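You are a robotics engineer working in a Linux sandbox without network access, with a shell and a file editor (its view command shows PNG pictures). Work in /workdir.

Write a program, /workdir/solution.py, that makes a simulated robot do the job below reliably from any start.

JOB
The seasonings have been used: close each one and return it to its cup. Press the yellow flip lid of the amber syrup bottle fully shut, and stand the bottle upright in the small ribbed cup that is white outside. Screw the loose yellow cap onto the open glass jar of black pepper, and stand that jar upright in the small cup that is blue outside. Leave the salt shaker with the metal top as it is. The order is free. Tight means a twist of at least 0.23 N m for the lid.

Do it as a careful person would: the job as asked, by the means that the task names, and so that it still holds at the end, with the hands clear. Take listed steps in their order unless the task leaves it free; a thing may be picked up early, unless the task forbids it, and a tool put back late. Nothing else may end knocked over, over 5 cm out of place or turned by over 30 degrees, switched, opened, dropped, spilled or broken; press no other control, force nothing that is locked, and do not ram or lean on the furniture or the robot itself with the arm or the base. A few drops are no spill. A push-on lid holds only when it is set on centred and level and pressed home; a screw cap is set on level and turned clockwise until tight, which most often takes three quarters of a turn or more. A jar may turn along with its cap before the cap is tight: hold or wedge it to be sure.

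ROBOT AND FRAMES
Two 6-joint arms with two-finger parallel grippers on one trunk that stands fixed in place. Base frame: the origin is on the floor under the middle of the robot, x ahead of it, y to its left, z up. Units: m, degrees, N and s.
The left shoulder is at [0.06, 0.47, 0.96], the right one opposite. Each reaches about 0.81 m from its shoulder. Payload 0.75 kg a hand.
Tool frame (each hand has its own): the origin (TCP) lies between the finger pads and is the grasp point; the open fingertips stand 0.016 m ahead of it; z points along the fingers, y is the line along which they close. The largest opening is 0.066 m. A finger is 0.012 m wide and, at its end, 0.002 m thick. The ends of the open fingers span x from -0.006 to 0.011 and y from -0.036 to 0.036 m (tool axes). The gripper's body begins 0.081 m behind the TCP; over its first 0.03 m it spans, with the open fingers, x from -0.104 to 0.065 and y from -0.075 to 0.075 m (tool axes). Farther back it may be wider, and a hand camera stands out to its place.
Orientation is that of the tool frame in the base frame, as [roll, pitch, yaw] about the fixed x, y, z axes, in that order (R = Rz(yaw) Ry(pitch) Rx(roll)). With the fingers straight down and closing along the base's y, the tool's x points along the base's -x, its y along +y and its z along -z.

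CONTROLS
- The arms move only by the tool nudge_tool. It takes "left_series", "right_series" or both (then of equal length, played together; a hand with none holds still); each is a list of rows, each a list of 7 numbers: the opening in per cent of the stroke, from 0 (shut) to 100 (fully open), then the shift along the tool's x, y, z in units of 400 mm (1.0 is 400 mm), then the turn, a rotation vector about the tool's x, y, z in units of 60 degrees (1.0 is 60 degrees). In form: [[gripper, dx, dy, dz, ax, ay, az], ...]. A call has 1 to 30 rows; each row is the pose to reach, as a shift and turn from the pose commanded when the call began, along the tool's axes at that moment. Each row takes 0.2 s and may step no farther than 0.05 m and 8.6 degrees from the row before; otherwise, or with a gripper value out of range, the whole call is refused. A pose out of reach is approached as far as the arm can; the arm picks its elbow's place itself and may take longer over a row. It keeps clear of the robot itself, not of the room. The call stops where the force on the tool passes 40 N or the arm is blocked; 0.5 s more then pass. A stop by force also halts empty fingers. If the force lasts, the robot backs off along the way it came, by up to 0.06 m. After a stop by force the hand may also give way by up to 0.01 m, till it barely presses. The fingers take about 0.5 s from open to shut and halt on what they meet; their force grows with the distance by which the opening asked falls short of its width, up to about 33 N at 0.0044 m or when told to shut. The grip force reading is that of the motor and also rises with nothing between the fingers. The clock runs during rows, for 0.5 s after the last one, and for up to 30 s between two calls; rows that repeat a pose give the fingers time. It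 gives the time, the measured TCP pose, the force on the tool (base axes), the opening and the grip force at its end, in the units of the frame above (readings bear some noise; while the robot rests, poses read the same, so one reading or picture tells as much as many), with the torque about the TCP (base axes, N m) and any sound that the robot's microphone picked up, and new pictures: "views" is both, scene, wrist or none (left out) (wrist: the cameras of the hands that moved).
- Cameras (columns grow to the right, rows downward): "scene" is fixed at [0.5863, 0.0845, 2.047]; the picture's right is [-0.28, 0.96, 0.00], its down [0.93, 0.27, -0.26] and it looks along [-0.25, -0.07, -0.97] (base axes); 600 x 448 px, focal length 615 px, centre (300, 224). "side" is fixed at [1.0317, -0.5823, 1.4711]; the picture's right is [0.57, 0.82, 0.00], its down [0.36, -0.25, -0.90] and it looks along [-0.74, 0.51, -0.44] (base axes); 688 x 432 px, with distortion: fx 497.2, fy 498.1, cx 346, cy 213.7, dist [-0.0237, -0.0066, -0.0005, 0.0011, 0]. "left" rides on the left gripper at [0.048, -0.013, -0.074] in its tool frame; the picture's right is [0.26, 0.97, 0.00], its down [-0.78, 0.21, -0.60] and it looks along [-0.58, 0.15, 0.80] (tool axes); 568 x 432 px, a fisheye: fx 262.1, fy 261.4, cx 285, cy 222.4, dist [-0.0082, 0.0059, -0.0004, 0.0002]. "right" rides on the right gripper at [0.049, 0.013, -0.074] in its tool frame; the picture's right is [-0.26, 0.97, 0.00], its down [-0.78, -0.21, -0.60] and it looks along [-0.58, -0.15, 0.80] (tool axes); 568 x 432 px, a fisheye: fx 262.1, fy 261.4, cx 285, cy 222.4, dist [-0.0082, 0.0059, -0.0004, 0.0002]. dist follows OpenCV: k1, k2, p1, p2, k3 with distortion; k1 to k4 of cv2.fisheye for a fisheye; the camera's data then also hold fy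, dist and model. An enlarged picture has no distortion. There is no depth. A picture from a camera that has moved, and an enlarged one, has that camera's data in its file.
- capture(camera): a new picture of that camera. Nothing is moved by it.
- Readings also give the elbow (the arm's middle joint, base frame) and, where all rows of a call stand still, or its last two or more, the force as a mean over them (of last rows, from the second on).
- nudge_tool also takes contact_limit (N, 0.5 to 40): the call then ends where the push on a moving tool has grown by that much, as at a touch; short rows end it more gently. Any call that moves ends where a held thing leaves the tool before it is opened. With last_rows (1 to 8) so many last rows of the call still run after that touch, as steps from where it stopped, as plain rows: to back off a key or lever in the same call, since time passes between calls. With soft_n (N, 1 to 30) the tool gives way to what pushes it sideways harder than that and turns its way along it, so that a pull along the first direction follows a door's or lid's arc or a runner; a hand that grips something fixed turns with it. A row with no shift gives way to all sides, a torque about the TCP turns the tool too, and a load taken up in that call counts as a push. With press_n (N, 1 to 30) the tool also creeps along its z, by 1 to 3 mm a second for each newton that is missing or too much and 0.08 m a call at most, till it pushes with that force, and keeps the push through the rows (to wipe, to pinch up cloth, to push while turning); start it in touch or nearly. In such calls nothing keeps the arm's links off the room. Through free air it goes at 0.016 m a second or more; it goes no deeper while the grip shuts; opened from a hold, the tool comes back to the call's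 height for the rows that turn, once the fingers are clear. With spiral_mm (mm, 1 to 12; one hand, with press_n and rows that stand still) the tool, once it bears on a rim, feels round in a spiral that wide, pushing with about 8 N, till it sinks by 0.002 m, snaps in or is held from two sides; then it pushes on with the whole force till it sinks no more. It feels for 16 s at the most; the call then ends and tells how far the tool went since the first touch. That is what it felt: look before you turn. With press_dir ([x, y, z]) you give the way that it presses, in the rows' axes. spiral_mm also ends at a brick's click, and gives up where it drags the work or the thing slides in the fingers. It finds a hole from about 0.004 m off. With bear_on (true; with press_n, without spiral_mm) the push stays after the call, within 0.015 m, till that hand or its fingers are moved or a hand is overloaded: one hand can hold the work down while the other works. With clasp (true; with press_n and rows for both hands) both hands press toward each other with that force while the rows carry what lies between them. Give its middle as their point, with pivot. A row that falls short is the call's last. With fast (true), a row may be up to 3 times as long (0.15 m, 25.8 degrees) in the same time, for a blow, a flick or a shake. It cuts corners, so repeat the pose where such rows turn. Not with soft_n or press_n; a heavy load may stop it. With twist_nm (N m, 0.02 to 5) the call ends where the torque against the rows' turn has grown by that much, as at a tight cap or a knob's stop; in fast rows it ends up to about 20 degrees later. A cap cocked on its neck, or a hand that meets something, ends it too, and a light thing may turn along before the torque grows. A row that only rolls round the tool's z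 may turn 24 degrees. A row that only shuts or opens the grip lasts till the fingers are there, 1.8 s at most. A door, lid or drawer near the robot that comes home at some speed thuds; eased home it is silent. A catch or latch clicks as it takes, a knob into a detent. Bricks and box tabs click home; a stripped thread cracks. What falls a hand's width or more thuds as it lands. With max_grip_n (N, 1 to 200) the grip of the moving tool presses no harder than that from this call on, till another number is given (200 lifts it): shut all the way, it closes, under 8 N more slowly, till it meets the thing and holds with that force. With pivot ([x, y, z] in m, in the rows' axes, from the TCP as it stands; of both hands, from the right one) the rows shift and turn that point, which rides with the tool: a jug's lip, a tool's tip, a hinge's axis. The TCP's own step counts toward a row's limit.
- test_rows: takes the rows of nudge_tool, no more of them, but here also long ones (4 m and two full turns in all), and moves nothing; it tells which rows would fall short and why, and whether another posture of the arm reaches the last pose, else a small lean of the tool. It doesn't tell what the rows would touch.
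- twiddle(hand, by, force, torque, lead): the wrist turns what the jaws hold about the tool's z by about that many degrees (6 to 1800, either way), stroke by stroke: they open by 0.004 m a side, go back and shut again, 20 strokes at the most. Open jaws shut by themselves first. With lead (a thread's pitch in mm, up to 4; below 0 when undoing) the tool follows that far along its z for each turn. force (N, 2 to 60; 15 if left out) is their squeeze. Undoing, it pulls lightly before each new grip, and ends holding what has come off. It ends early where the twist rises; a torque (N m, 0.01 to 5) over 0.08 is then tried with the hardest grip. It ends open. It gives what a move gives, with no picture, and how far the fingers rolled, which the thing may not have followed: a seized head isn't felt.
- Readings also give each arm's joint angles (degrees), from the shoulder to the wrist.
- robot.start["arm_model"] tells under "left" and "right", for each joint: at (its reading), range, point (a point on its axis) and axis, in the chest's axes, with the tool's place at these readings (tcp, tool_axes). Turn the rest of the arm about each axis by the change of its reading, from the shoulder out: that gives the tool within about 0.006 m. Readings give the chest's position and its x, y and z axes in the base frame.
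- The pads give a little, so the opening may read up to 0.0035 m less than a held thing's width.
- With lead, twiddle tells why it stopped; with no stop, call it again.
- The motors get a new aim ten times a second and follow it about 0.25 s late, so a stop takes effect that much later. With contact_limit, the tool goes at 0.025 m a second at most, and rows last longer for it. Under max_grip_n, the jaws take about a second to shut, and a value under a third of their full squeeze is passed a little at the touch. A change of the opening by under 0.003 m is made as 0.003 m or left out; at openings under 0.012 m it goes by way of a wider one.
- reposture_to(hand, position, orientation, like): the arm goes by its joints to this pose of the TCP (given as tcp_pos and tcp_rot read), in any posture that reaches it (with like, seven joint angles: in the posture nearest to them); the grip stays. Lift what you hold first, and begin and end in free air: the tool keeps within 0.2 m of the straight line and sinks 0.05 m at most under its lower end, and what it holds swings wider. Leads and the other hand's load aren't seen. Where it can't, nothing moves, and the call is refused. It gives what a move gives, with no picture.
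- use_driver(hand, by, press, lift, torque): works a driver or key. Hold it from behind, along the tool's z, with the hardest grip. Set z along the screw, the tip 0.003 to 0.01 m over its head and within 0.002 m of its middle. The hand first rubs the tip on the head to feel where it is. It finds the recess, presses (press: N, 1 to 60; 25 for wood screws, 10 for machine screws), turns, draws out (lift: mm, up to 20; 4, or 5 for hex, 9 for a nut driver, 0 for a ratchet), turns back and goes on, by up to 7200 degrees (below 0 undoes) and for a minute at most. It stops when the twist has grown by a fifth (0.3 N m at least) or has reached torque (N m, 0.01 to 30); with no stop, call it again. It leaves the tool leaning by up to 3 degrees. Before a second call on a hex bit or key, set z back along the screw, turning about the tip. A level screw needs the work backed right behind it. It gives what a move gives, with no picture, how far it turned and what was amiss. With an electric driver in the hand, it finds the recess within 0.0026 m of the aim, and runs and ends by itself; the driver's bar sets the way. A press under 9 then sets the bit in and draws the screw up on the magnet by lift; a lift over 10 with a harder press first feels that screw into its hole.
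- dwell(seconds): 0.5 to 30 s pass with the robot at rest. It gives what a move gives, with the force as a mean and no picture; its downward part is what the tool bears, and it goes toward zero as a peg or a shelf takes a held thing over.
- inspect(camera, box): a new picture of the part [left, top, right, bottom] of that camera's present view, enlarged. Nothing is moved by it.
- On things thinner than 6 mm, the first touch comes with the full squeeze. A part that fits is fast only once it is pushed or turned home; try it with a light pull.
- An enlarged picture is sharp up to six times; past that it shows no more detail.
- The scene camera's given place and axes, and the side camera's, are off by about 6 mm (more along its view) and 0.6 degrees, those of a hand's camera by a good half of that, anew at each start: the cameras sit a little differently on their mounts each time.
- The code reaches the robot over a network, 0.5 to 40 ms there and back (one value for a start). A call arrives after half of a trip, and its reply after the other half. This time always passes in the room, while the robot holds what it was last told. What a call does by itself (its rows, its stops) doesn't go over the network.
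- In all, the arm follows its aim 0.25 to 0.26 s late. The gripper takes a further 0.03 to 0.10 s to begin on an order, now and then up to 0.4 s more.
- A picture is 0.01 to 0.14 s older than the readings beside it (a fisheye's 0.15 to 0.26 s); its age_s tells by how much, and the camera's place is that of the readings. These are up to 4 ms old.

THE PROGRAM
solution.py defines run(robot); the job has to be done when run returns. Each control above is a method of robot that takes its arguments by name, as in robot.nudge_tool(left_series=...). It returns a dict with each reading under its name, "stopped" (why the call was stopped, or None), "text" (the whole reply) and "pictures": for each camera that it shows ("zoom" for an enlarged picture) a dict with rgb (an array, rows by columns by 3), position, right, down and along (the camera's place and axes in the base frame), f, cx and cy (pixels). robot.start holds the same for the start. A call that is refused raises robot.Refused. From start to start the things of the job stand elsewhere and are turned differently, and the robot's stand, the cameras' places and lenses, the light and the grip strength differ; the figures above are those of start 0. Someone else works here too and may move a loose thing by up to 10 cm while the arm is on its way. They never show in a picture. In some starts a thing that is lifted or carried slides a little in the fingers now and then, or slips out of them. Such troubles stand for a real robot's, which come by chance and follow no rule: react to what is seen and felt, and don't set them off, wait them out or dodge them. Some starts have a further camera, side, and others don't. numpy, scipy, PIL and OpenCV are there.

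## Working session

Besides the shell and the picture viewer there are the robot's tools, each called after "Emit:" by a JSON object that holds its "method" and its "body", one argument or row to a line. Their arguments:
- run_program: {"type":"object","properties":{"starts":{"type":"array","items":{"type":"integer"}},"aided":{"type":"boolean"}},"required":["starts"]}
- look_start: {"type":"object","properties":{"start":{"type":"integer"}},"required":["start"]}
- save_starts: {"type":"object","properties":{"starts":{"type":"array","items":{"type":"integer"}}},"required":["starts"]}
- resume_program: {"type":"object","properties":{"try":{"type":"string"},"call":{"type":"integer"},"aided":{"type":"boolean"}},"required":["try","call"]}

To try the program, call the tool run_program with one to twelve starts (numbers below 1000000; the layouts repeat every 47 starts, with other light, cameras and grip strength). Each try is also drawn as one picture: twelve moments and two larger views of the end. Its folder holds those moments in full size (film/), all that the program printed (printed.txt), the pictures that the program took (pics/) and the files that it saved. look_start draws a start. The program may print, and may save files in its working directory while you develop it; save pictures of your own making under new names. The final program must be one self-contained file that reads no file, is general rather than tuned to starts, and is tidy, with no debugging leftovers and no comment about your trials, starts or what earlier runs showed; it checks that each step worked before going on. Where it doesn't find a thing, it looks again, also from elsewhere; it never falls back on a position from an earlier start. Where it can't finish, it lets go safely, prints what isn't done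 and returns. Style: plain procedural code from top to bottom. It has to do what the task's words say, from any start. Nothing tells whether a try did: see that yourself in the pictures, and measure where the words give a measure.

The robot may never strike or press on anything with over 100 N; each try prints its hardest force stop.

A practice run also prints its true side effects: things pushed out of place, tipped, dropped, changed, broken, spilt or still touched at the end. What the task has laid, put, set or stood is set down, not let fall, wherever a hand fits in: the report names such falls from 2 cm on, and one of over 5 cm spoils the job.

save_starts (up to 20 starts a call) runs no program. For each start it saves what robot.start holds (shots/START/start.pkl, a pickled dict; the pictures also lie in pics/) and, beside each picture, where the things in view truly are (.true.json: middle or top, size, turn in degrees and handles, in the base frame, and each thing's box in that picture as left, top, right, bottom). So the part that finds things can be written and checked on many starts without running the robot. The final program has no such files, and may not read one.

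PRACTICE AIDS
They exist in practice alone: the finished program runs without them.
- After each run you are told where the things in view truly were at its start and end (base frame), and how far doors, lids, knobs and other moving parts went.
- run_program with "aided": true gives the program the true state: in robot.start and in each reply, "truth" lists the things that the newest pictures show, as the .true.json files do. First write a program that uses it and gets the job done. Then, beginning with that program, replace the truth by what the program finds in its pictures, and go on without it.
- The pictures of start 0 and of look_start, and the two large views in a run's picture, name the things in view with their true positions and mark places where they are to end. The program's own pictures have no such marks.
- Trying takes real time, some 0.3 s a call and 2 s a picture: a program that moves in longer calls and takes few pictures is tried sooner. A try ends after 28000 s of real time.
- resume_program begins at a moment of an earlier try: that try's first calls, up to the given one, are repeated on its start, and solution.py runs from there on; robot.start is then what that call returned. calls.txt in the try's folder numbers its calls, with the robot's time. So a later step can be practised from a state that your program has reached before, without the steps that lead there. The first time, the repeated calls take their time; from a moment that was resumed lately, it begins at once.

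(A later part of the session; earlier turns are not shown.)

```bash
cd /workdir; cat src/a_model.py src/c_motion.py
```

```text
"""Shut the syrup bottle, cap the pepper jar, and stand each in its cup.

One Kalman filter holds the poses of the things together with the errors of the arms and cameras;
it is fed with the outlines of the things in every picture. The arms are steered in the true poses
that the filter gives, and every step is checked in a picture or by feel before the next begins.
"""
import cv2
import numpy as np
from scipy.ndimage import maximum_filter1d
from scipy.spatial.transform import Rotation

DEG = np.pi / 180
UP = np.array([0.0, 0.0, 1.0])
SIDE = {'left': 1, 'right': -1}
OTHER = {'left': 'right', 'right': 'left'}
COUNTER = 0.915
STROKE, AJAR = 0.066, 0.054

world = {}


# ---------------------------------------------------------------- geometry

def turn(axis, angle):
    """Rotation about the x, y or z axis (0, 1, 2)."""
    matrix = np.eye(3)
    i, j = (axis + 1) % 3, (axis + 2) % 3
    matrix[i, i] = matrix[j, j] = np.cos(angle)
    matrix[j, i] = np.sin(angle)
    matrix[i, j] = -matrix[j, i]
    return matrix


def frame(position=(0, 0, 0), rotation=None):
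    pose = np.eye(4)
    pose[:3, 3] = position
    if rotation is not None:
        pose[:3, :3] = rotation
    return pose


def twist(vector):
    """The pose given by a shift and a rotation vector."""
    return frame(vector[:3], cv2.Rodrigues(np.array(vector[3:], float))[0])


def untwist(pose):
    return np.r_[pose[:3, 3], Rotation.from_matrix(pose[:3, :3]).as_rotvec()]


def inverse(pose):
    return frame(-pose[:3, :3].T @ pose[:3, 3], pose[:3, :3].T)


def apply(pose, points):
    return np.asarray(points) @ pose[:3, :3].T + pose[:3, 3]


def shifted(pose, shift):
    return frame(pose[:3, 3] + shift, pose[:3, :3])


def unit(vectors):
    return vectors / (np.linalg.norm(vectors, axis=-1, keepdims=True) + 1e-12)


def apart(one, other):
    """The level distance between two places."""
    return np.hypot(one[0] - other[0], one[1] - other[1])


def wrap(angle):
    return (angle + np.pi) % (2 * np.pi) - np.pi


def ramp(value, zero, one):
    return np.clip((value - zero) / (one - zero), 0, 1)


# ---------------------------------------------------------------- shapes

def rings(*sections, centre=(0, 0)):
    """Points of a convex solid from sections (height, radius[, other radius, squareness]) in mm."""
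    angle = np.arange(40) * np.pi / 20
    round_ = np.c_[np.cos(angle), np.sin(angle)]
    points = []
    for height, radius, *rest in sections:
        other, squareness = rest or (radius, 2)
        flat = np.sign(round_) * abs(round_) ** (2 / squareness) * (radius, other) + centre
        points.append(np.c_[flat, np.full(len(flat), height)])
    return np.vstack(points) / 1000


def finger(sign, opening, sections):
    """Points of a finger piece in the tool's frame from sections (z, x from, x to, y from, y to) in mm."""
    corners = np.array([(x, sign * y, z) for z, *span in sections for x in span[:2] for y in span[2:]]) / 1000
    return corners + (0, sign * opening / 2, 0)


FINGER = ((16.8, -1.7, 8.2, 0.1, 1.6), (-30, -17.1, 18.5, 3.9, 3.9), (-30, -14, 17.5, 22.4, 22.4))
FINGER_ROOT = ((-22, -17, 22, 2, 22), (-36, -25, 32, 0, 32), (-62, -27, 28, 0, 42))
CUP = [rings((0, 41.4), (3, 42.8), (38, 44), (43, 44.8), (45, 44.5), (46, 43)), rings((44.8, 40.8))]
HINGE = np.array([0, 0.019, 0.167])
RIM, SEAT, CUP_FLOOR = 0.1, 0.089, 0.008
YELLOW_TOP = {'bottle': 0.163, 'jar': 0.098}
CUP_OF = {'bottle': 'white cup', 'jar': 'blue cup'}

# The convex parts of each thing; a single ring is the inner edge of a mouth.
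PARTS = {
    'bottle': [rings((0, 32, 19, 2.6), (5, 36, 23, 2.6), (100, 36, 23, 2.6), (109, 34, 22, 2.6), (152, 15.3)),
               rings((153, 19), (165, 19))],
    'lid': [rings((0, 19), (8, 19), (9.5, 17.5), centre=(0, -19.5))],
    'blue cup': CUP,
    'cap': [rings((0, 19.2), (16, 19.1), (17.8, 17.9))],
    'jar': [rings((0.5, 19.3), (3, 21), (70, 21), (78, 18)), rings((80, 17), (99.7, 17))],
    'white cup': CUP,
    'shaker': [rings((0, 19), (4, 21), (62, 17.5), (76, 16.3), (84, 11), (88, 3))],
}

# Points of each thing that show a colour, with the shares of that colour that count for nothing and in full.
LOOKS = {
    'bottle': [('amber', rings((10, 24, 13, 2), (95, 24, 13, 2), (125, 14))[::8], 0.35, 0.75)],
    'lid': [('amber', rings((5, 11), centre=(0, -19.5))[::4], 0.25, 0.6)],
    'blue cup': [('blue', rings((30, 44))[::2], 0.05, 0.22)],
    'cap': [('yellow', rings((14, 15))[::4], 0.2, 0.55)],
    'jar': [('dark', rings((62, 10), (68, 6))[::5], 0.25, 0.7)],
    'white cup': [('pale', rings((30, 43))[::2], 0.5, 0.8)],
    'shaker': [('white', rings((15, 10), (35, 9))[::5], 0.4, 0.8), ('dark', rings((78, 4), (76, 9))[::5], 0.0, 0.2)],
}
# The score from which a thing counts as seen, and how far its outline may be off its model (mm).
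CONVINCING = {'bottle': 0.4, 'lid': 0.35, 'cap': 0.5, 'blue cup': 0.45, 'white cup': 0.4, 'jar': 0.28, 'shaker': 0.28}
ROUGHNESS = {'bottle': 0.8, 'lid': 0.5, 'cap': 0.25, 'blue cup': 0.4, 'white cup': 0.4, 'jar': 0.7, 'shaker': 1.0}
# Things of clear glass, whose outline is vague from afar.
CLEAR = ('jar', 'shaker')


# ---------------------------------------------------------------- arms

SIGNS = {hand: np.array([-side, 1, 1, -side, 1, -side]) for hand, side in SIDE.items()}
UPPER_ARM = np.array([0.06, 0, 0.3])
FOREARM, WRIST = 0.3, 0.2
LIMITS = np.array([[-170, -100, 16, -170, -101, -172], [170, 67, 174, 170, 122, 172]]) * DEG


def shoulder(hand):
    return np.array([0.06, 0.47 * SIDE[hand], 0.96])


def forward(hand, joints):
    """The tool's pose at these six joint angles."""
    waist = turn(2, joints[0])
    forearm = waist @ turn(1, joints[1] + joints[2])
    tool = forearm @ turn(2, joints[3]) @ turn(1, joints[4]) @ turn(2, joints[5])
    wrist = shoulder(hand) + waist @ turn(1, joints[1]) @ UPPER_ARM + FOREARM * forearm[:, 2]
    return frame(wrist + WRIST * tool[:, 2], tool)


def backward(hand, pose, near=np.zeros(6)):
    """The joint angles for a tool pose, with the wrist nearest to the given ones; None out of reach."""
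    wrist = pose[:3, 3] - WRIST * pose[:3, 2] - shoulder(hand)
    upper, offset = np.linalg.norm(UPPER_ARM), np.arctan2(UPPER_ARM[0], UPPER_ARM[2])
    cosine = (wrist @ wrist - upper ** 2 - FOREARM ** 2) / (2 * upper * FOREARM)
    if abs(cosine) > 1:
        return None
    elbow = np.arccos(cosine)
    lean = np.arctan2(np.hypot(*wrist[:2]), wrist[2]) - np.arctan2(FOREARM * np.sin(elbow), upper + FOREARM * cosine)
    waist = np.arctan2(wrist[1], wrist[0])
    rest = (turn(2, waist) @ turn(1, lean + elbow)).T @ pose[:3, :3]
    roll = near[3] + wrap(2 * (np.arctan2(rest[1, 2], rest[0, 2]) - near[3])) / 2
    rest = turn(2, -roll) @ rest
    spin = near[5] + wrap(np.arctan2(rest[1, 0], rest[1, 1]) - near[5])
    return np.array([waist, lean - offset, elbow + offset, roll, np.arctan2(rest[0, 2], rest[2, 2]), spin])


def read_pose(reading, hand):
    return frame(reading[hand + '_tcp_pos'], Rotation.from_euler('xyz', reading[hand + '_tcp_rot'], degrees=True).as_matrix())


def read_joints(reading, hand):
    return np.delete(reading[hand + '_joint angles'], 2) * DEG * SIGNS[hand]


def hand_balls():
    """Balls (x, y, z, radius, share of the opening in y) that cover a hand, in its tool frame."""
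    fingers = [(0, 3, 11, 6), (0, 6, 0, 10), (0, 9, -14, 15), (-9, 14, -34, 19), (12, 14, -34, 19), (0, 22, -56, 27)]
    body = [(0, -52, -80, 27), (0, -18, -80, 27), (0, 18, -80, 27), (0, 52, -80, 27), (48, -8, -76, 18), (48, 8, -76, 18),
            (-82, 0, -110, 30), (-45, 0, -112, 24), (-12, 0, -115, 36), (-8, 0, -155, 38), (0, 0, -200, 40)]
    balls = [(x, sign * y, z, r, sign * 500) for x, y, z, r in fingers for sign in (1, -1)]
    return np.array(balls + [(*ball, 0) for ball in body]) / 1000


HAND_BALLS = hand_balls()


def arm_balls(hand, joints, opening):
    """Centres and radii of balls that cover the hand and its arm at these true joint angles."""
    centres = apply(forward(hand, joints), HAND_BALLS[:, :3] + np.outer(HAND_BALLS[:, 4] * opening, (0, 1, 0)))
    elbow = shoulder(hand) + turn(2, joints[0]) @ turn(1, joints[1]) @ UPPER_ARM
    links = np.r_[np.linspace(centres[-1], elbow, 7)[1:], np.linspace(elbow, shoulder(hand), 5)[1:]]
    return apply(foot(hand), np.r_[centres, links]), np.r_[HAND_BALLS[:, 3], np.full(len(links), 0.042)]


# ---------------------------------------------------------------- the filter's state

def spread(metres, degrees):
    return np.r_[np.broadcast_to(metres, 3), np.broadcast_to(degrees, 3) * DEG]


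# Blocks of six numbers each: the errors of cameras and arms, and the poses of the things.
ERRORS = {
    'scene': spread((0.007, 0.007, 0.014), 0.8), 'shot': spread(0.0006, 0.12),
    'left': spread(0.003, 0.35), 'left joints': np.array([1.5, 1.2, 1.2, 3.5, 2.5, 3.5]) * DEG, 'left foot': spread(0.007, 0.1),
    'right': spread(0.003, 0.35), 'right joints': np.array([1.5, 1.2, 1.2, 3.5, 2.5, 3.5]) * DEG, 'right foot': spread(0.007, 0.1),
}
BLOCK = {name: slice(6 * i, 6 * i + 6) for i, name in enumerate([*ERRORS, *PARTS])}


def begin(robot):
    start = robot.start
    world.update(robot=robot, reading=start, things={}, mount={}, done=set(), lost=set(), edge=0.26,
                 x=np.zeros(6 * len(BLOCK)), P=np.eye(6 * len(BLOCK)),
                 grip={hand: 100 for hand in SIDE}, slack={hand: -LAG for hand in SIDE})
    for name, sigma in ERRORS.items():
        reset_block(name, sigma)
    for hand in SIDE:
        world['mount'][hand] = inverse(read_pose(start, hand)) @ camera_frame(start['pictures'][hand])


def reset_block(name, sigma):
    block = BLOCK[name]
    world['x'][block] = 0
    world['P'][block, :] = 0
    world['P'][:, block] = 0
    world['P'][block, block] = np.diag(np.square(sigma) + 1e-12)


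def loosen(name, sigma):
    world['P'][BLOCK[name], BLOCK[name]] += np.diag(np.square(sigma))


def constrain(residual, sigma):
    """Update the filter with the knowledge that a function of its state is zero, give or take sigma."""
    x, covariance = world['x'], world['P']
    error = residual(x)
    rows = np.array([residual(x + 1e-6 * axis) - error for axis in np.eye(len(x))]).T / 1e-6
    gain = covariance @ rows.T @ np.linalg.inv(rows @ covariance @ rows.T + np.diag(np.square(sigma)))
    world['x'], world['P'] = x - gain @ error, covariance - gain @ rows @ covariance


def put_thing(name, pose, sigma, parent=None):
    """Enter a thing at a pose: in the room, or relative to the hand or thing that carries it."""
    world['things'][name] = {'base': pose, 'parent': parent}
    reset_block(name, sigma)


def width_of(hand):
    return world['reading'][hand + '_gripper_width']


def arm_state(hand):
    return read_pose(world['reading'], hand), read_joints(world['reading'], hand), width_of(hand)


def foot(hand, x=None):
    """How an arm as a whole stands off its drawn place."""
    x = world['x'] if x is None else x
    return frame(shoulder(hand)) @ twist(x[BLOCK[hand + ' foot']]) @ frame(-shoulder(hand))


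def pose_of(name, x=None, arms=None):
    """The true pose of a thing or of a hand's tool."""
    x = world['x'] if x is None else x
    if name in SIDE:
        pose, joints, _ = arms[name] if arms else arm_state(name)
        return foot(name, x) @ forward(name, joints + x[BLOCK[name + ' joints']]) @ inverse(forward(name, joints)) @ pose
    thing = world['things'][name]
    pose = thing['base'] @ twist(x[BLOCK[name]])
    return pose_of(thing['parent'], x, arms) @ pose if thing['parent'] else pose


def place_of(name):
    return pose_of(name)[:3, 3]


def lean_of(name):
    return np.arccos(min(pose_of(name)[2, 2], 1))


def lineage(name):
    """The thing and all that carry it."""
    parent = world['things'][name]['parent'] if name in world['things'] else None
    return [name] + (lineage(parent) if parent else [])


def riders(name):
    """The thing or hand's load and all that it carries."""
    return [other for other in world['things'] if name in lineage(other)]


# ---------------------------------------------------------------- keeping clear

# Each thing as upright cylinders (radius, top), and as balls (height, radius) when it is carried.
BULK = {'bottle': ((0.037, 0.115), (0.028, 0.14), (0.02, 0.178)), 'blue cup': ((0.045, 0.046),), 'white cup': ((0.045, 0.046),),
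        'cap': ((0.02, 0.018),), 'jar': ((0.022, 0.1),), 'shaker': ((0.022, 0.09),)}


def cylinders(hand, spare):
    """The things that this hand does not carry, as rows of x, y, radius and top."""
    rows = [(0.0, 0.0, 0.04, 2.0)]
    for name in world['things']:
        if name not in spare and lineage(name)[-1] != hand:
            pose = pose_of(name)
            if name == 'lid':
                points = apply(pose, PARTS[name][0])
                rows.append((*points.mean(0)[:2], 0.02, points[:, 2].max() + 0.003))
                continue
            lying = np.sin(lean_of(name))
            for radius, top in BULK[name]:
                along = apply(pose, np.outer(np.linspace(top, 0, 1 + int(4.5 * lying)), UP))
                rows += [(x, y, radius, z + lying * radius) for x, y, z in along]
    return np.array(rows)


def discs_of(name, pose):
    """A thing at this pose as level discs: rows of x, y, z and radius."""
    heights = [0] + [top for _, top in BULK[name]]
    return np.array([(*apply(pose, (0, 0, height)), radius) for (radius, _), height in zip(BULK[name], heights)])


def load_of(hand):
    """What a hand carries, as discs in its tool frame."""
    names = [name for name in world['things'] if name in BULK and lineage(name)[-1] == hand]
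    return np.vstack([np.zeros((0, 4))] + [discs_of(name, inverse(pose_of(hand)) @ pose_of(name)) for name in names])


def surroundings(hand, spare=(), alone=False):
    """All that a moving hand has to keep clear of; alone, the other arm is taken to be out of the way."""
    other = OTHER[hand]
    centres, radii = arm_balls(other, true_joints(other), width_of(other))
    return {'cylinders': cylinders(hand, spare), 'other': (centres + (0, 0, 9 * alone), radii), 'load': load_of(hand),
            'opening': width_of(hand), 'elbow': 65 * DEG}


def clearance(hand, joints, around, low=False):
    """The least gap of an arm and its load to their surroundings; low, fingers and load may near the counter."""
    centres, radii = arm_balls(hand, joints, around['opening'])
    x, y, radius, top = around['cylinders'].T
    beside = np.hypot(centres[:, :1] - x, centres[:, 1:2] - y) - radius
    floor = COUNTER + np.interp(centres[:, 0] + radii, (0.15, 0.22, 0.7, 0.74), (-0.08, 0, 0, 0.08))
    gaps = [np.min(np.hypot(np.maximum(beside, 0), np.maximum(centres[:, 2:] - top, 0)) - radii[:, None]),
            np.min((centres[:, 2] - radii - floor)[6 * low:])]
    if len(around['load']):
        discs, reach = apply(foot(hand) @ forward(hand, joints), around['load'][:, :3]), around['load'][:, 3]
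        beside = np.hypot(discs[:, :1] - x, discs[:, 1:2] - y) - radius - reach[:, None]
        gaps += [np.maximum(beside, discs[:, 2:] - top).min(), discs[:, 2].min() - COUNTER + low]
        centres, radii = np.r_[centres, discs], np.r_[radii, reach]
    others, sizes = around['other']
    return min(*gaps, np.min(np.linalg.norm(centres[:, None] - others, axis=2) - radii[:, None] - sizes))


def strain(hand, poses, around):
    """How ill these poses suit an arm; infinite if it cannot take them.

    It counts if the arm is cramped, if its wrist is straight, and if it is stretched so far that the friction
    of its joints would read like a collision.
    """
    path = [np.zeros(6)]
    for pose in poses:
        path.append(joints_for(hand, pose, path[-1], 3 * DEG))
        if path[-1] is None:
            return np.inf
    path = np.array(path[1:])
    gap = min(clearance(hand, joints, around, low=True) for joints in path)
    if gap < 0.004 or np.ptp(path[:, 3]) > 70 * DEG or abs(path[:, 3]).max() > 140 * DEG:
        return np.inf
    return (3 * ramp(gap, 0.03, 0.004) ** 2 + (max(around['elbow'] - path[:, 2].min(), 0) / (13 * DEG)) ** 2
            + 3 * ramp(abs(path[:, 4]).min(), 25 * DEG, 0) ** 2 + abs(path[:, 3]).max() / 3)


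# ---------------------------------------------------------------- moving

# A joint at rest trails its aim by LAG, give or take BAND in the way that it last went.
PAD = np.array([0.003, 0, 0.007])
LAG = np.array([0, -0.9, 0.05, 0, -0.1, 0]) * DEG
BAND = np.array([0.1, 0.85, 0.38, 0.12, 0.13, 0.08]) * DEG
HOME = np.array([0, -20, 90, 0, 95, 0]) * DEG


class Trouble(Exception):
    """A step did not go as it should."""


def hand_pose(position, heading, tilt, roll=0):
    """A tool pose with the fingers tilted from straight down toward the heading."""
    return frame(position, turn(2, heading) @ turn(1, -tilt) @ np.diag([-1.0, 1, -1]) @ turn(2, roll))


def bearing(hand, position):
    offset = position[:2] - shoulder(hand)[:2]
    return np.arctan2(offset[1], offset[0])


def true_joints(hand):
    pose, joints, _ = arm_state(hand)
    exact = backward(hand, pose, joints)
    exact = exact if exact is not None and abs(exact - joints).max() < 1.5 * DEG else joints
    return exact + world['x'][BLOCK[hand + ' joints']]


def joints_for(hand, pose, near=np.zeros(6), margin=0):
    """The true joint angles for a true tool pose; None if the arm cannot get there."""
    joints = backward(hand, inverse(foot(hand)) @ pose, near)
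    if joints is None:
        return None
    read = joints - world['x'][BLOCK[hand + ' joints']]
    return joints if np.all((LIMITS[0] + margin < read) & (read < LIMITS[1] - margin)) else None


def between(start, end, step):
    """Poses along the straight way from one pose to another."""
    spin = Rotation.from_matrix(start[:3, :3].T @ end[:3, :3]).as_rotvec()
    shift = end[:3, 3] - start[:3, 3]
    count = int(max(np.linalg.norm(shift), 0.12 * np.linalg.norm(spin)) / step + 1)
    return [shifted(start @ twist((0, 0, 0, *spin * k / count)), shift * k / count) for k in range(1, count + 1)]


def call(control, **arguments):
    reply = getattr(world['robot'], control)(**arguments)
    world['reading'] = reply
    return reply


def nudge(hand, rows, **options):
    """Play rows of shifts and turns; a stop is a trouble unless the options ask for one."""
    series = [[float(world['grip'][hand]), *(row[:3] / 0.4).tolist(), *(row[3:] / (60 * DEG)).tolist()] for row in rows]
    reply = call('nudge_tool', **{hand + '_series': series}, **options)
    if reply['stopped'] or 'press_n' in options:
        world['slack'][hand] = -LAG
    if reply['stopped'] and not options:
        raise Trouble(f"the {hand} arm was stopped: {reply['stopped']}")
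    return reply


def play(hand, path, rest=1, bearing_down=0):
    """Take the arm through these true joint angles, taking up the slack of each joint that turns round."""
    offsets, heard = world['x'][BLOCK[hand + ' joints']], ''
    while path:
        last = true_joints(hand) - offsets
        origin = previous = forward(hand, last + LAG + world['slack'][hand])
        rows, slack = [], BAND * (0, bearing_down, 0, 0, 0, 0)
        while path and len(rows) < 24:
            joints, path = path[0] - offsets, path[1:]
            moving = abs(joints - last) > 0.08 * DEG
            slack = np.where(moving, np.sign(joints - last) * BAND, slack)
            last = np.where(moving, joints, last)
            aim = forward(hand, last + LAG + slack)
            step = untwist(inverse(previous) @ aim)
            count = int(max(np.linalg.norm(step.reshape(2, 3), axis=1) / (0.045, 8 * DEG))) + 1
            rows += [untwist(inverse(origin) @ previous @ twist(step * k / count)) for k in range(1, count + 1)]
            previous = aim
        heard += nudge(hand, rows + rows[-1:] * min(rest * (not path), 30 - len(rows)))['text']
        world['slack'][hand] = np.clip(slack + last + offsets - true_joints(hand), -BAND, BAND)
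    return heard


def glide(hand, *poses, step=0.008, rest=1):
    """Move the tool in straight lines through these poses."""
    path, start = [true_joints(hand)], pose_of(hand)
    for end in poses:
        for pose in between(start, end, step):
            path.append(joints_for(hand, pose, path[-1], -2 * DEG))
            if path[-1] is None:
                raise Trouble(f'the {hand} arm does not reach')
        start = end
    return play(hand, path[1:], rest)


def settle(hand, pose, within, tries=8):
    """Creep to a pose, sparing the joints that stick most; tell whether the tool, or its load's foot, got this near."""
    point = np.r_[load_of(hand)[:, :3], [PAD]][0]

    def miss(joints):
        tool = foot(hand) @ forward(hand, joints)
        shift, spin = apply(tool, point) - apply(pose, point), untwist(tool @ inverse(pose))[3:]
        return np.r_[shift * (1, 1, 0.5), spin * (0.045, 0.045, 0.02)]

    for _ in range(tries):
        joints = true_joints(hand)
        error = miss(joints)
        if np.linalg.norm(error) < within:
            break
        slopes = np.array([miss(joints + 1e-6 * axis) - error for axis in np.eye(6)]).T / 1e-6
        for free in ((1, 0, 0, 1, 1, 1), (1, 0, 1, 1, 1, 1)):
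            step = -np.linalg.lstsq(np.r_[slopes * free, 0.004 * np.eye(6)], np.r_[error, np.zeros(6)], rcond=None)[0]
            if np.linalg.norm(error + slopes @ step) < 0.6 * within and abs(step).max() < 3 * DEG:
                play(hand, [joints + step], rest=2)
                break
        else:
            glide(hand, pose, rest=2)
    return np.linalg.norm(miss(true_joints(hand))) < within


def joint_steps(start, end, step):
    count = int(np.max(abs(end - start) * (0.6, 0.6, 0.5, 0.25, 0.25, 0.22)) / step + 1)
    return list(np.linspace(start, end, count + 1)[1:])


def partway(hand, start, end, share, level, shift=0):
    """Joint angles part of the way between two others; level, the tool goes straight and turns about the vertical."""
    joints = start + (end - start) * share
    pose = foot(hand) @ forward(hand, joints)
    if level:
        straight = foot(hand) @ ((1 - share) * forward(hand, start) + share * forward(hand, end))
        righting = Rotation.align_vectors(UP, pose[:3, :3] @ straight[2, :3])[0].as_matrix()
        pose = frame(straight[:3, 3], righting @ pose[:3, :3])
    return joints_for(hand, shifted(pose, shift), joints, -2 * DEG)


def detours(loaded):
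    """Ways to try, as stops given by their share of the way and their shift: small ones first, for a load low ones."""
    chance = np.random.default_rng(0)
    yield []
    for high in (not loaded, True):
        for wide in np.linspace(0.03, 0.25, 150):
            for shares in ((0.5,), (0.15, 0.85)):
                yield [(share, wide * chance.uniform((-1, -1, 0), (1, 1, high))) for share in shares]
            yield [(share, wide * high * chance.uniform() * UP) for share in (0, 1)]


def route(hand, goal, gap):
    """Joint angles along a clear way to the goal, on which an upright load stays so and, if it can, low."""
    around, start = surroundings(hand), true_joints(hand)
    tightest = min(clearance(hand, start, around), clearance(hand, goal, around))
    gap = min(gap, tightest - 0.2 * abs(tightest))
    loaded = any(name in BULK and lean_of(name) < 30 * DEG for name in riders(hand))
    elbow = min(start[2], goal[2], 80 * DEG) - 3 * DEG
    for detour in detours(loaded):
        elbow -= 0.04 * DEG
        stops = [partway(hand, start, goal, share, loaded, shift) for share, shift in detour]
        if any(stop is None for stop in stops):
            continue
        path = [start]
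        for joints in (partway(hand, a, b, share, loaded) for a, b in zip([start] + stops, stops + [goal])
                       for share in np.linspace(0, 1, len(joint_steps(a, b, 0.022)) + 1)[1:]):
            if joints is None or joints[2] < elbow or abs(joints - path[-1]).max() > 20 * DEG or clearance(hand, joints, around) < gap:
                break
            path.append(joints)
        else:
            return path[1:]
    raise Trouble(f'no clear way for the {hand} arm')


def travel(hand, goal, gap=0.025, share=1):
    """Go to a pose, or to joint angles, by a clear way, or go a share of that way."""
    if goal.ndim == 2:
        goal = joints_for(hand, goal)
    if goal is None:
        raise Trouble(f'the {hand} arm does not reach')
    if abs(goal - true_joints(hand)).max() > 2.5 * DEG or goal is not HOME:
        path = route(hand, goal, gap)
        play(hand, path[:int(np.ceil(share * len(path)))])


def press(hand, force, rows=6, roll=0, **options):
    """Let the tool sink straight down until it presses with this force, rolling it clockwise if asked."""
    rows = np.outer(np.arange(1, rows + 1) / rows, (0, 0, 0, 0, 0, roll))
    return nudge(hand, rows, press_n=force, press_dir=(-pose_of(hand)[2, :3]).tolist(), **options)


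def set_grip(hand, width, rest=2, bearing_down=0):
    """Open or shut the fingers to this width while the arm stays put; give the width that they come to."""
    world['grip'][hand] = np.clip(100 * width / STROKE, 0, 100)
    play(hand, [true_joints(hand)], rest, bearing_down)
    return width_of(hand)


def shoot(camera):
    return make_view(camera, world['robot'].capture(camera=camera)['pictures'][camera])


def look(camera, view=None):
    """Update the filter with a new picture and give what it shows; what is not in its place is sought around it."""
    if camera in SIDE:
        loosen(camera + ' joints', np.full(6, 0.06 * DEG))
    view = take_up(view or shoot(camera))
    allow_for_moves(view)
    for name in observe(view)['missed']:
        if name in BULK and not world['things'][name]['parent'] and detect([view], name, place_of(name)):
            view['found'][name] = 1
    return view['found']
```

```bash
cd /workdir; cat src/d_task.py src/h_run.py src/g_cap.py
```

```text
# ---------------------------------------------------------------- finding the things

# Places above the counter to look from, for the left hand: the tool's position, its heading and its tilt.
LOOKOUTS = [((0.37, 0.36, 1.19), -10, 20), ((0.36, 0.21, 1.19), -50, 30), ((0.34, 0.13, 1.19), -22, 27)]
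FURTHER_LOOKOUTS = [((0.36, 0.54, 1.19), 5, 20), ((0.47, 0.40, 1.19), -25, 28), ((0.46, 0.24, 1.19), -35, 36),
                    ((0.38, 0.07, 1.19), -45, 40)]


def forget(name):
    """Take a thing out of the filter, so that it is sought anew; a tight cap is sought with its jar."""
    name = 'jar' if name == 'cap' and 'cap' in world['done'] else name
    world['lost'].add(name)
    if name == 'cap':
        world['done'].discard('cap on')
    for rider in riders(name):
        del world['things'][rider]


def refit(views):
    """Fit the filter afresh to these pictures, beginning for each camera with the one that leads to the best fit."""
    for name in BULK:
        if name in world['things'] and not world['things'][name]['parent']:
            stand(name, pose_of(name))
    for name, sigma in ERRORS.items():
        reset_block(name, sigma)
    for camera in ('scene', *SIDE):
        own = [view for view in views if view['camera'] == camera]
        x, covariance, tries = world['x'], world['P'], []
        for first in range(min(len(own), 4)):
            world['x'], world['P'] = x.copy(), covariance.copy()
            fitted = [dict(observe(view)) for view in own[first:] + own[:first]]
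            tries.append((sum(sum(view['found'].values()) for view in fitted), first, fitted, world['x'], world['P']))
        _, first, fitted, world['x'], world['P'] = max(tries, key=lambda result: result[0])
        for view, best in zip(own[first:] + own[:first], fitted):
            view.update(best)


def review(views):
    """Fit the filter to these pictures, and forget what most of them miss."""
    refit(views)
    for name in reversed(BULK):
        if name in world['things'] and name not in world['done']:
            if sum(name in view['found'] for view in views) < sum(name in view['missed'] for view in views):
                forget(name)


def identify(views):
    """Find the things in these pictures, first those with a telling colour; the cap may also sit on the jar."""
    review(views)
    for name in ('bottle', 'cap', 'blue cup', 'white cup', 'jar', 'shaker'):
        known = name in world['things'] or name == 'cap' and 'cap on' in world['done']
        fresh = not known and detect([view for view in views if view['camera'] in SIDE or name == 'white cup' and view['found']], name)
        if name == 'bottle' and name in world['things'] and 'lid' not in world['done']:
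            find_lid(views)
        if fresh:
            review(views)
    if 'jar' in world['things'] and 'cap' not in world['things']:
        seat_cap()
        review(views)


def look_from(lookouts):
    views = []
    for hand, side in SIDE.items():
        for position, heading, tilt in lookouts:
            travel(hand, hand_pose(np.multiply(position, (1, side, 1)), side * heading * DEG, tilt * DEG), 0.04)
            views.append(shoot(hand))
        travel(hand, HOME)
    return views


def side_view(hand, place):
    """A picture of a place from a hand: from as near as it can come if it is free, else from where it is."""
    if riders(hand):
        return shoot(hand)
    around, options = surroundings(hand), [(20, HOME)]
    around['other'] = around['other'][0], around['other'][1] + 0.04
    for distance in np.arange(0.15, 0.8, 0.05):
        for heading in bearing(hand, place) + np.array([-30, 0, 30]) * DEG:
            pose = hand_pose((*(place - distance * turn(2, heading)[:, 0])[:2], 1.18), heading, 20 * DEG)
            options.append((strain(hand, [pose], around) + 10 * distance, pose))
    travel(hand, min(options, key=lambda option: option[0])[1])
    view = shoot(hand)
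    travel(hand, HOME)
    return view


def counter_edge(views):
    """How far ahead the counter surely begins: at the straight edge that the views show, else at the nearest thing."""
    nearest = min((place_of(name)[0] - BULK[name][0][0] for name in BULK if name in world['things']), default=0.5)
    ahead = np.arange(0.23, max(nearest, 0.23) + 0.01, 0.002)
    lines = np.stack(np.meshgrid(ahead, np.arange(-0.6, 0.6, 0.01), COUNTER, indexing='ij'), -1)[:, :, 0]
    total = weight = 0
    for view in views:
        points = apply(inverse(camera_pose(view, world['x'])), lines)
        places, distances = pixels(view, points), np.linalg.norm(points, axis=2)
        along = np.gradient(places, axis=1)
        layer = np.rint(np.arctan2(along[..., 0], -along[..., 1]) * 16 / np.pi).astype(int) % 16
        seen = (sample(view['robot'], places) > distances) & (points[..., 2] > 0.3 * distances)
        scores = (sample(view['edges'], places, layer) * seen).sum(1) / np.maximum(seen.sum(1), 1)
        shown = ramp(seen.sum(1), 10, 30)
        total, weight = total + maximum_filter1d(scores, 5) * shown, weight + shown
    scores = total / np.maximum(weight, 1.5)
    return ahead[scores > 0.85 * scores.max()].max() if scores.max() > 0.4 else nearest


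def survey():
    """Look the counter over with all cameras, and again from elsewhere if a thing is not found."""
    for hand in SIDE:
        travel(hand, HOME)
    for name in sorted(world['lost']):
        forget(name)
    scene = observe(shoot('scene'))
    for name in ('bottle', 'cap', 'blue cup'):
        if name not in world['things'] and not world['done']:
            detect([scene], name)
    views = [scene]
    for lookouts in (LOOKOUTS, FURTHER_LOOKOUTS):
        views += look_from(lookouts)
        identify(views)
        if all(name in world['things'] for name in BULK):
            break
    world['edge'] = counter_edge(views)


def check_place(name, planned):
    if np.linalg.norm(place_of(name) - planned[:3, 3]) > 0.015:
        raise Trouble(f'the {name} has moved')


def confirm(camera, name, planned):
    """Make sure in a new picture that a thing is still about where the plan has it."""
    if not set(riders(name)) & set(look(camera)):
        world['lost'].add(name)
        raise Trouble(f'the {name} is not where it was')
    world['lost'].discard(name)
    check_place(name, planned)


def draw_near(hand, pose, name, gap=0.025):
    """Go to a pose next to a thing, with a look before the last stretch in case something has been moved."""
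    planned = pose_of(name)
    travel(hand, pose, gap, share=0.7)
    look('scene')
    look(hand)
    check_place(name, planned)
    travel(hand, pose, gap)


def least_cost(options):
    return min((option[0] for option in options), default=np.inf)


def cheapest(options, complaint):
    cost, *choice = min(options, key=lambda option: option[0], default=(np.inf,))
    if cost == np.inf:
        raise Trouble(complaint)
    return choice


# ---------------------------------------------------------------- the job

def park(hand, name, at_once):
    """Stand a held thing at the nearest free place; if it is low already, or has to go at once, right where it is."""
    if not holds(hand):
        release(hand, name, COUNTER)
    elif name == 'cap' and place_of(name)[2] > COUNTER + SEAT / 2 and cap_is_down():
        seat_cap()
    elif at_once or place_of(name)[2] < COUNTER + CUP_FLOOR + 0.004:
        sink(hand, name, COUNTER)
        release(hand, name, COUNTER)
    else:
        if clearance(hand, true_joints(hand), surroundings(hand)) < 0.01:
            settle(hand, shifted(pose_of(hand), 0.04 * UP), 0.005)
        study_hold(hand, name)
        set_down(hand, name, nearest_place(hand, name))


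def withdraw(hand):
    """Take an empty hand home: first back from what it is next to, and up over all things whose place is in doubt."""
    set_grip(hand, STROKE)
    if clearance(hand, true_joints(hand), surroundings(hand)) < 0.01:
        back_off(hand, 'cap')
    start, around, path = pose_of(hand), surroundings(hand), [true_joints(hand)]
    level = max([COUNTER + BULK[name][-1][1] + 0.1 for name in world['lost']], default=0)
    for rise in np.arange(0.02, level - start[2, 3], 0.02):
        joints = joints_for(hand, shifted(start, rise * UP), path[-1])
        if joints is None or joints[2] < 50 * DEG or clearance(hand, joints, around) < 0.01:
            break
        path.append(joints)
    play(hand, path[1:])
    travel(hand, HOME)


def free_hands():
    """Put down whatever is held and withdraw both arms: an empty one first, the one with the jar last."""
    for hand in sorted(SIDE, key=lambda hand: bool(riders(hand)) + ('jar' in riders(hand))):
        for at_once in (False, False, True):
            for name in [name for name, thing in world['things'].items() if thing['parent'] == hand]:
                try:
                    park(hand, name, at_once)
                except Trouble as trouble:
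                    print(f'Putting down: {trouble}')
        if riders(hand):
            raise Trouble(f'the {hand} hand cannot put its load down')
        withdraw(hand)


# Each step with its name, what it does and what it has to follow.
STEPS = [('lid', shut_lid, None),
         ('bottle', lambda: stow('bottle'), 'lid'),
         ('cap on', put_cap_on, None),
         ('cap', screw_cap, 'cap on'),
         ('jar', lambda: stow('jar'), 'cap on')]
UNDONE = {'lid': "the bottle's lid is not shut", 'bottle': 'the bottle is not in the white cup',
          'cap': "the jar's cap is not tight", 'jar': 'the jar is not in the blue cup'}


def run(robot):
    begin(robot)
    failures, ready = {name: 0 for name, _, _ in STEPS}, False
    while True:
        open_steps = [(name, step) for name, step, after in STEPS
                      if name not in world['done'] and failures[name] < 4 and (after is None or after in world['done'])]
        if not open_steps:
            break
        name, step = open_steps[0]
        try:
            if not ready:
                free_hands()
                survey()
                ready = True
            else:
                step()
                world['done'].add(name)
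                world['done'] -= {thing for thing in world['done'] & set(CUP_OF) if not in_cup(thing)}
        except (Trouble, robot.Refused) as trouble:
            print(f'Starting afresh: {trouble}')
            failures[name] += 1
            ready = False
    try:
        free_hands()
    except (Trouble, robot.Refused) as trouble:
        print(f'Cannot withdraw: {trouble}')
    for name, complaint in UNDONE.items():
        if name not in world['done']:
            print(f'Not done: {complaint}')


# ---------------------------------------------------------------- the screw cap

# One hand holds the jar from the side while the other turns the cap from above, a stroke at a time.
HOLD_TILT, SWEEP = 80 * DEG, 120 * DEG
# Twists as the wrist reads them, the friction of its joint included (N m).
SNUG, FIRM, TIGHT = 0.2, 0.34, 0.42


def holding(hand, place):
    """The cost and heading of the best way to hold the jar at a place."""
    return stance(hand, 'jar', place, HOLD_TILT, 0, room_for(hand, 'jar', 'cap'))


def turning(hand, place, held_from):
    """The cost and first heading of the best stroke on which the hand's camera stays off the holding hand."""
    around, options = room_for(hand, 'jar', 'cap'), []
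    for heading in held_from + np.arange(-10, 131, 20) * DEG:
        poses = [grip_pose('cap', place + SEAT * UP, heading - back, 0) for back in np.linspace(0, SWEEP, 5)]
        cost = strain(hand, [backed(poses[0], GRIPS['cap'][2])] + poses, around)
        options.append((cost + abs(wrap(heading - SWEEP / 2 - bearing(hand, place))) / 2, heading))
    return min(options)


def capping(hand, start, place):
    """The ways for a hand to carry the cap from its start onto the jar, if that stood at this place."""
    options = []
    for tilt in np.arange(0, 41, 10) * DEG:
        cost, heading = stance(hand, 'cap', start, tilt, LOW, room_for(hand, 'cap'))
        if cost < np.inf:
            cost += stance(hand, 'cap', place + SEAT * UP, tilt, 0.045, room_for(hand, 'cap', 'jar'))[0]
            options.append((cost + 3 * tilt, hand, tilt, heading))
    return options


def work_cost(hand, place):
    """How ill a place for the jar suits, if this hand is to turn the cap."""
    if apart(place, shoulder(hand)) > 0.56:
        return np.inf
    cost, held_from = holding(OTHER[hand], place)
    if cost < np.inf:
        cost += turning(hand, place, held_from)[0]
    if cost < np.inf and 'cap on' not in world['done']:
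        cost += min(least_cost(capping(hand, place_of('cap'), place)), 6)
    return cost


def place_jar():
    """See to it that the jar stands where both hands can work on it; give the hand that is to turn the cap."""
    need('jar', 'cap')
    staying = min(work_cost(hand, place_of('jar')) for hand in SIDE)
    places = free_places('jar', 0.035)
    costs = [min(work_cost(hand, place) for hand in SIDE) if abs(place[1]) < 0.3 else np.inf for place in places]
    move_to('jar', [places[index] for index in np.argsort(costs)[:8] if costs[index] + 1.5 < staying])
    return cheapest([(work_cost(hand, place_of('jar')), hand) for hand in SIDE], 'there is no room to cap the jar')[0]


def hold_jar(hand):
    if world['things']['jar']['parent'] != hand:
        heading, = cheapest([holding(hand, place_of('jar'))], f'the {hand} hand cannot hold the jar')
        grasp(hand, 'jar', heading, HOLD_TILT)


def cap_on_jar():
    """Where the cap is as seen from the jar's foot."""
    return (inverse(pose_of('jar')) @ pose_of('cap'))[:3, 3]


def cap_is_down():
    """Whether the cap has gone over the neck, where the thread holds it."""
    return 'jar' in world['things'] and cap_on_jar()[2] < SEAT + 0.006 and np.linalg.norm(cap_on_jar()[:2]) < 0.006


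def put_cap_on():
    hand = place_jar()
    holder = OTHER[hand]
    direct = least_cost(capping(hand, place_of('cap'), place_of('jar')))
    move_to('cap', (place for place in free_places('cap', 0.04)[:200 * (direct > 6)]
                    if least_cost(capping(hand, place, place_of('jar'))) < 4))
    pick('cap', capping(hand, place_of('cap'), place_of('jar')))
    approach(hand, 'cap', place_of('jar') + (SEAT + 0.045) * UP)
    heading = hover(hand, 'cap', place_of('jar') + SEAT * UP, 0.045, 'jar')
    check_hold(hand, 'cap')
    hold_jar(holder)
    for _ in range(3):
        for height, within in ((0.02, 0.004), (0.01, 0.002), (0.005, 0.001)):
            settle(hand, standing_pose(hand, 'cap', apply(pose_of('jar'), (RIM + height) * UP), heading), within)
            check_hold(hand, 'cap')
            look(holder)
        glide(hand, standing_pose(hand, 'cap', apply(pose_of('jar'), (RIM - 0.004) * UP), heading), step=0.002)
        press(hand, 3)
        for options in ({}, {'spiral_mm': 3}):
            if cap_on_jar()[2] > SEAT + 0.003:
                press(hand, 4, **options)
        check_hold(hand, 'cap')
        look(holder)
        if cap_is_down():
            seat_cap()
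            back_off(hand, 'cap')
            confirm(holder, 'cap', pose_of('cap'))
            return
    raise Trouble('the cap does not go onto the jar')


def tighten(hand):
    """Wind the gripped cap on by small steps; tell whether it got tight, or stayed firm while the fingers slipped."""
    twists = []
    for _ in range(20):
        twists.append(nudge(hand, [np.array([0, 0, 0, 0, 0, 2.5 * DEG])] * 3)[hand + '_moment'][2])
        if twists[-1] > TIGHT or sum(each > FIRM for each in twists) >= 6:
            return True
    return False


def screw_cap():
    """Turn the cap clockwise, stroke by stroke, until it is snug, and then tighten it."""
    holder = world['things']['jar']['parent'] or OTHER[place_jar()]
    hand = OTHER[holder]
    hold_jar(holder)
    held_from = np.arctan2(pose_of(holder)[1, 2], pose_of(holder)[0, 2])
    heading, = cheapest([turning(hand, place_of('jar'), held_from)], f'the {hand} hand cannot turn the cap')
    reach_round(hand, 'cap', heading, 0)
    wound, snug, tight = true_joints(hand)[5], False, False
    for _ in range(12):
        clamp(hand, 'cap')
        tight = snug and tighten(hand)
        if tight:
            break
        if not snug:
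            reply = press(hand, 3, 20, SWEEP, twist_nm=SNUG)
        snug = not snug and ('torque' in (reply['stopped'] or '') or reply[hand + '_moment'][2] > SNUG)
        set_grip(hand, AJAR)
        joints = true_joints(hand)
        play(hand, joint_steps(joints, np.r_[joints[:5], wound], 0.03))
        confirm(hand, 'cap', pose_of('cap'))
        settle(hand, grip_pose('cap', place_of('cap'), heading, 0), 0.002)
    back_off(hand, 'cap')
    loosen('cap', spread((0, 0, 0.002), 2))
    loosen_hold(holder, 'jar', 0.003, 1)
    confirm(holder, 'cap', pose_of('cap'))
    if not tight:
        raise Trouble('the cap does not get tight')
    travel(hand, HOME)
    release(holder, 'jar', COUNTER)
    confirm(holder, 'jar', pose_of('jar'))
    travel(holder, HOME)
```

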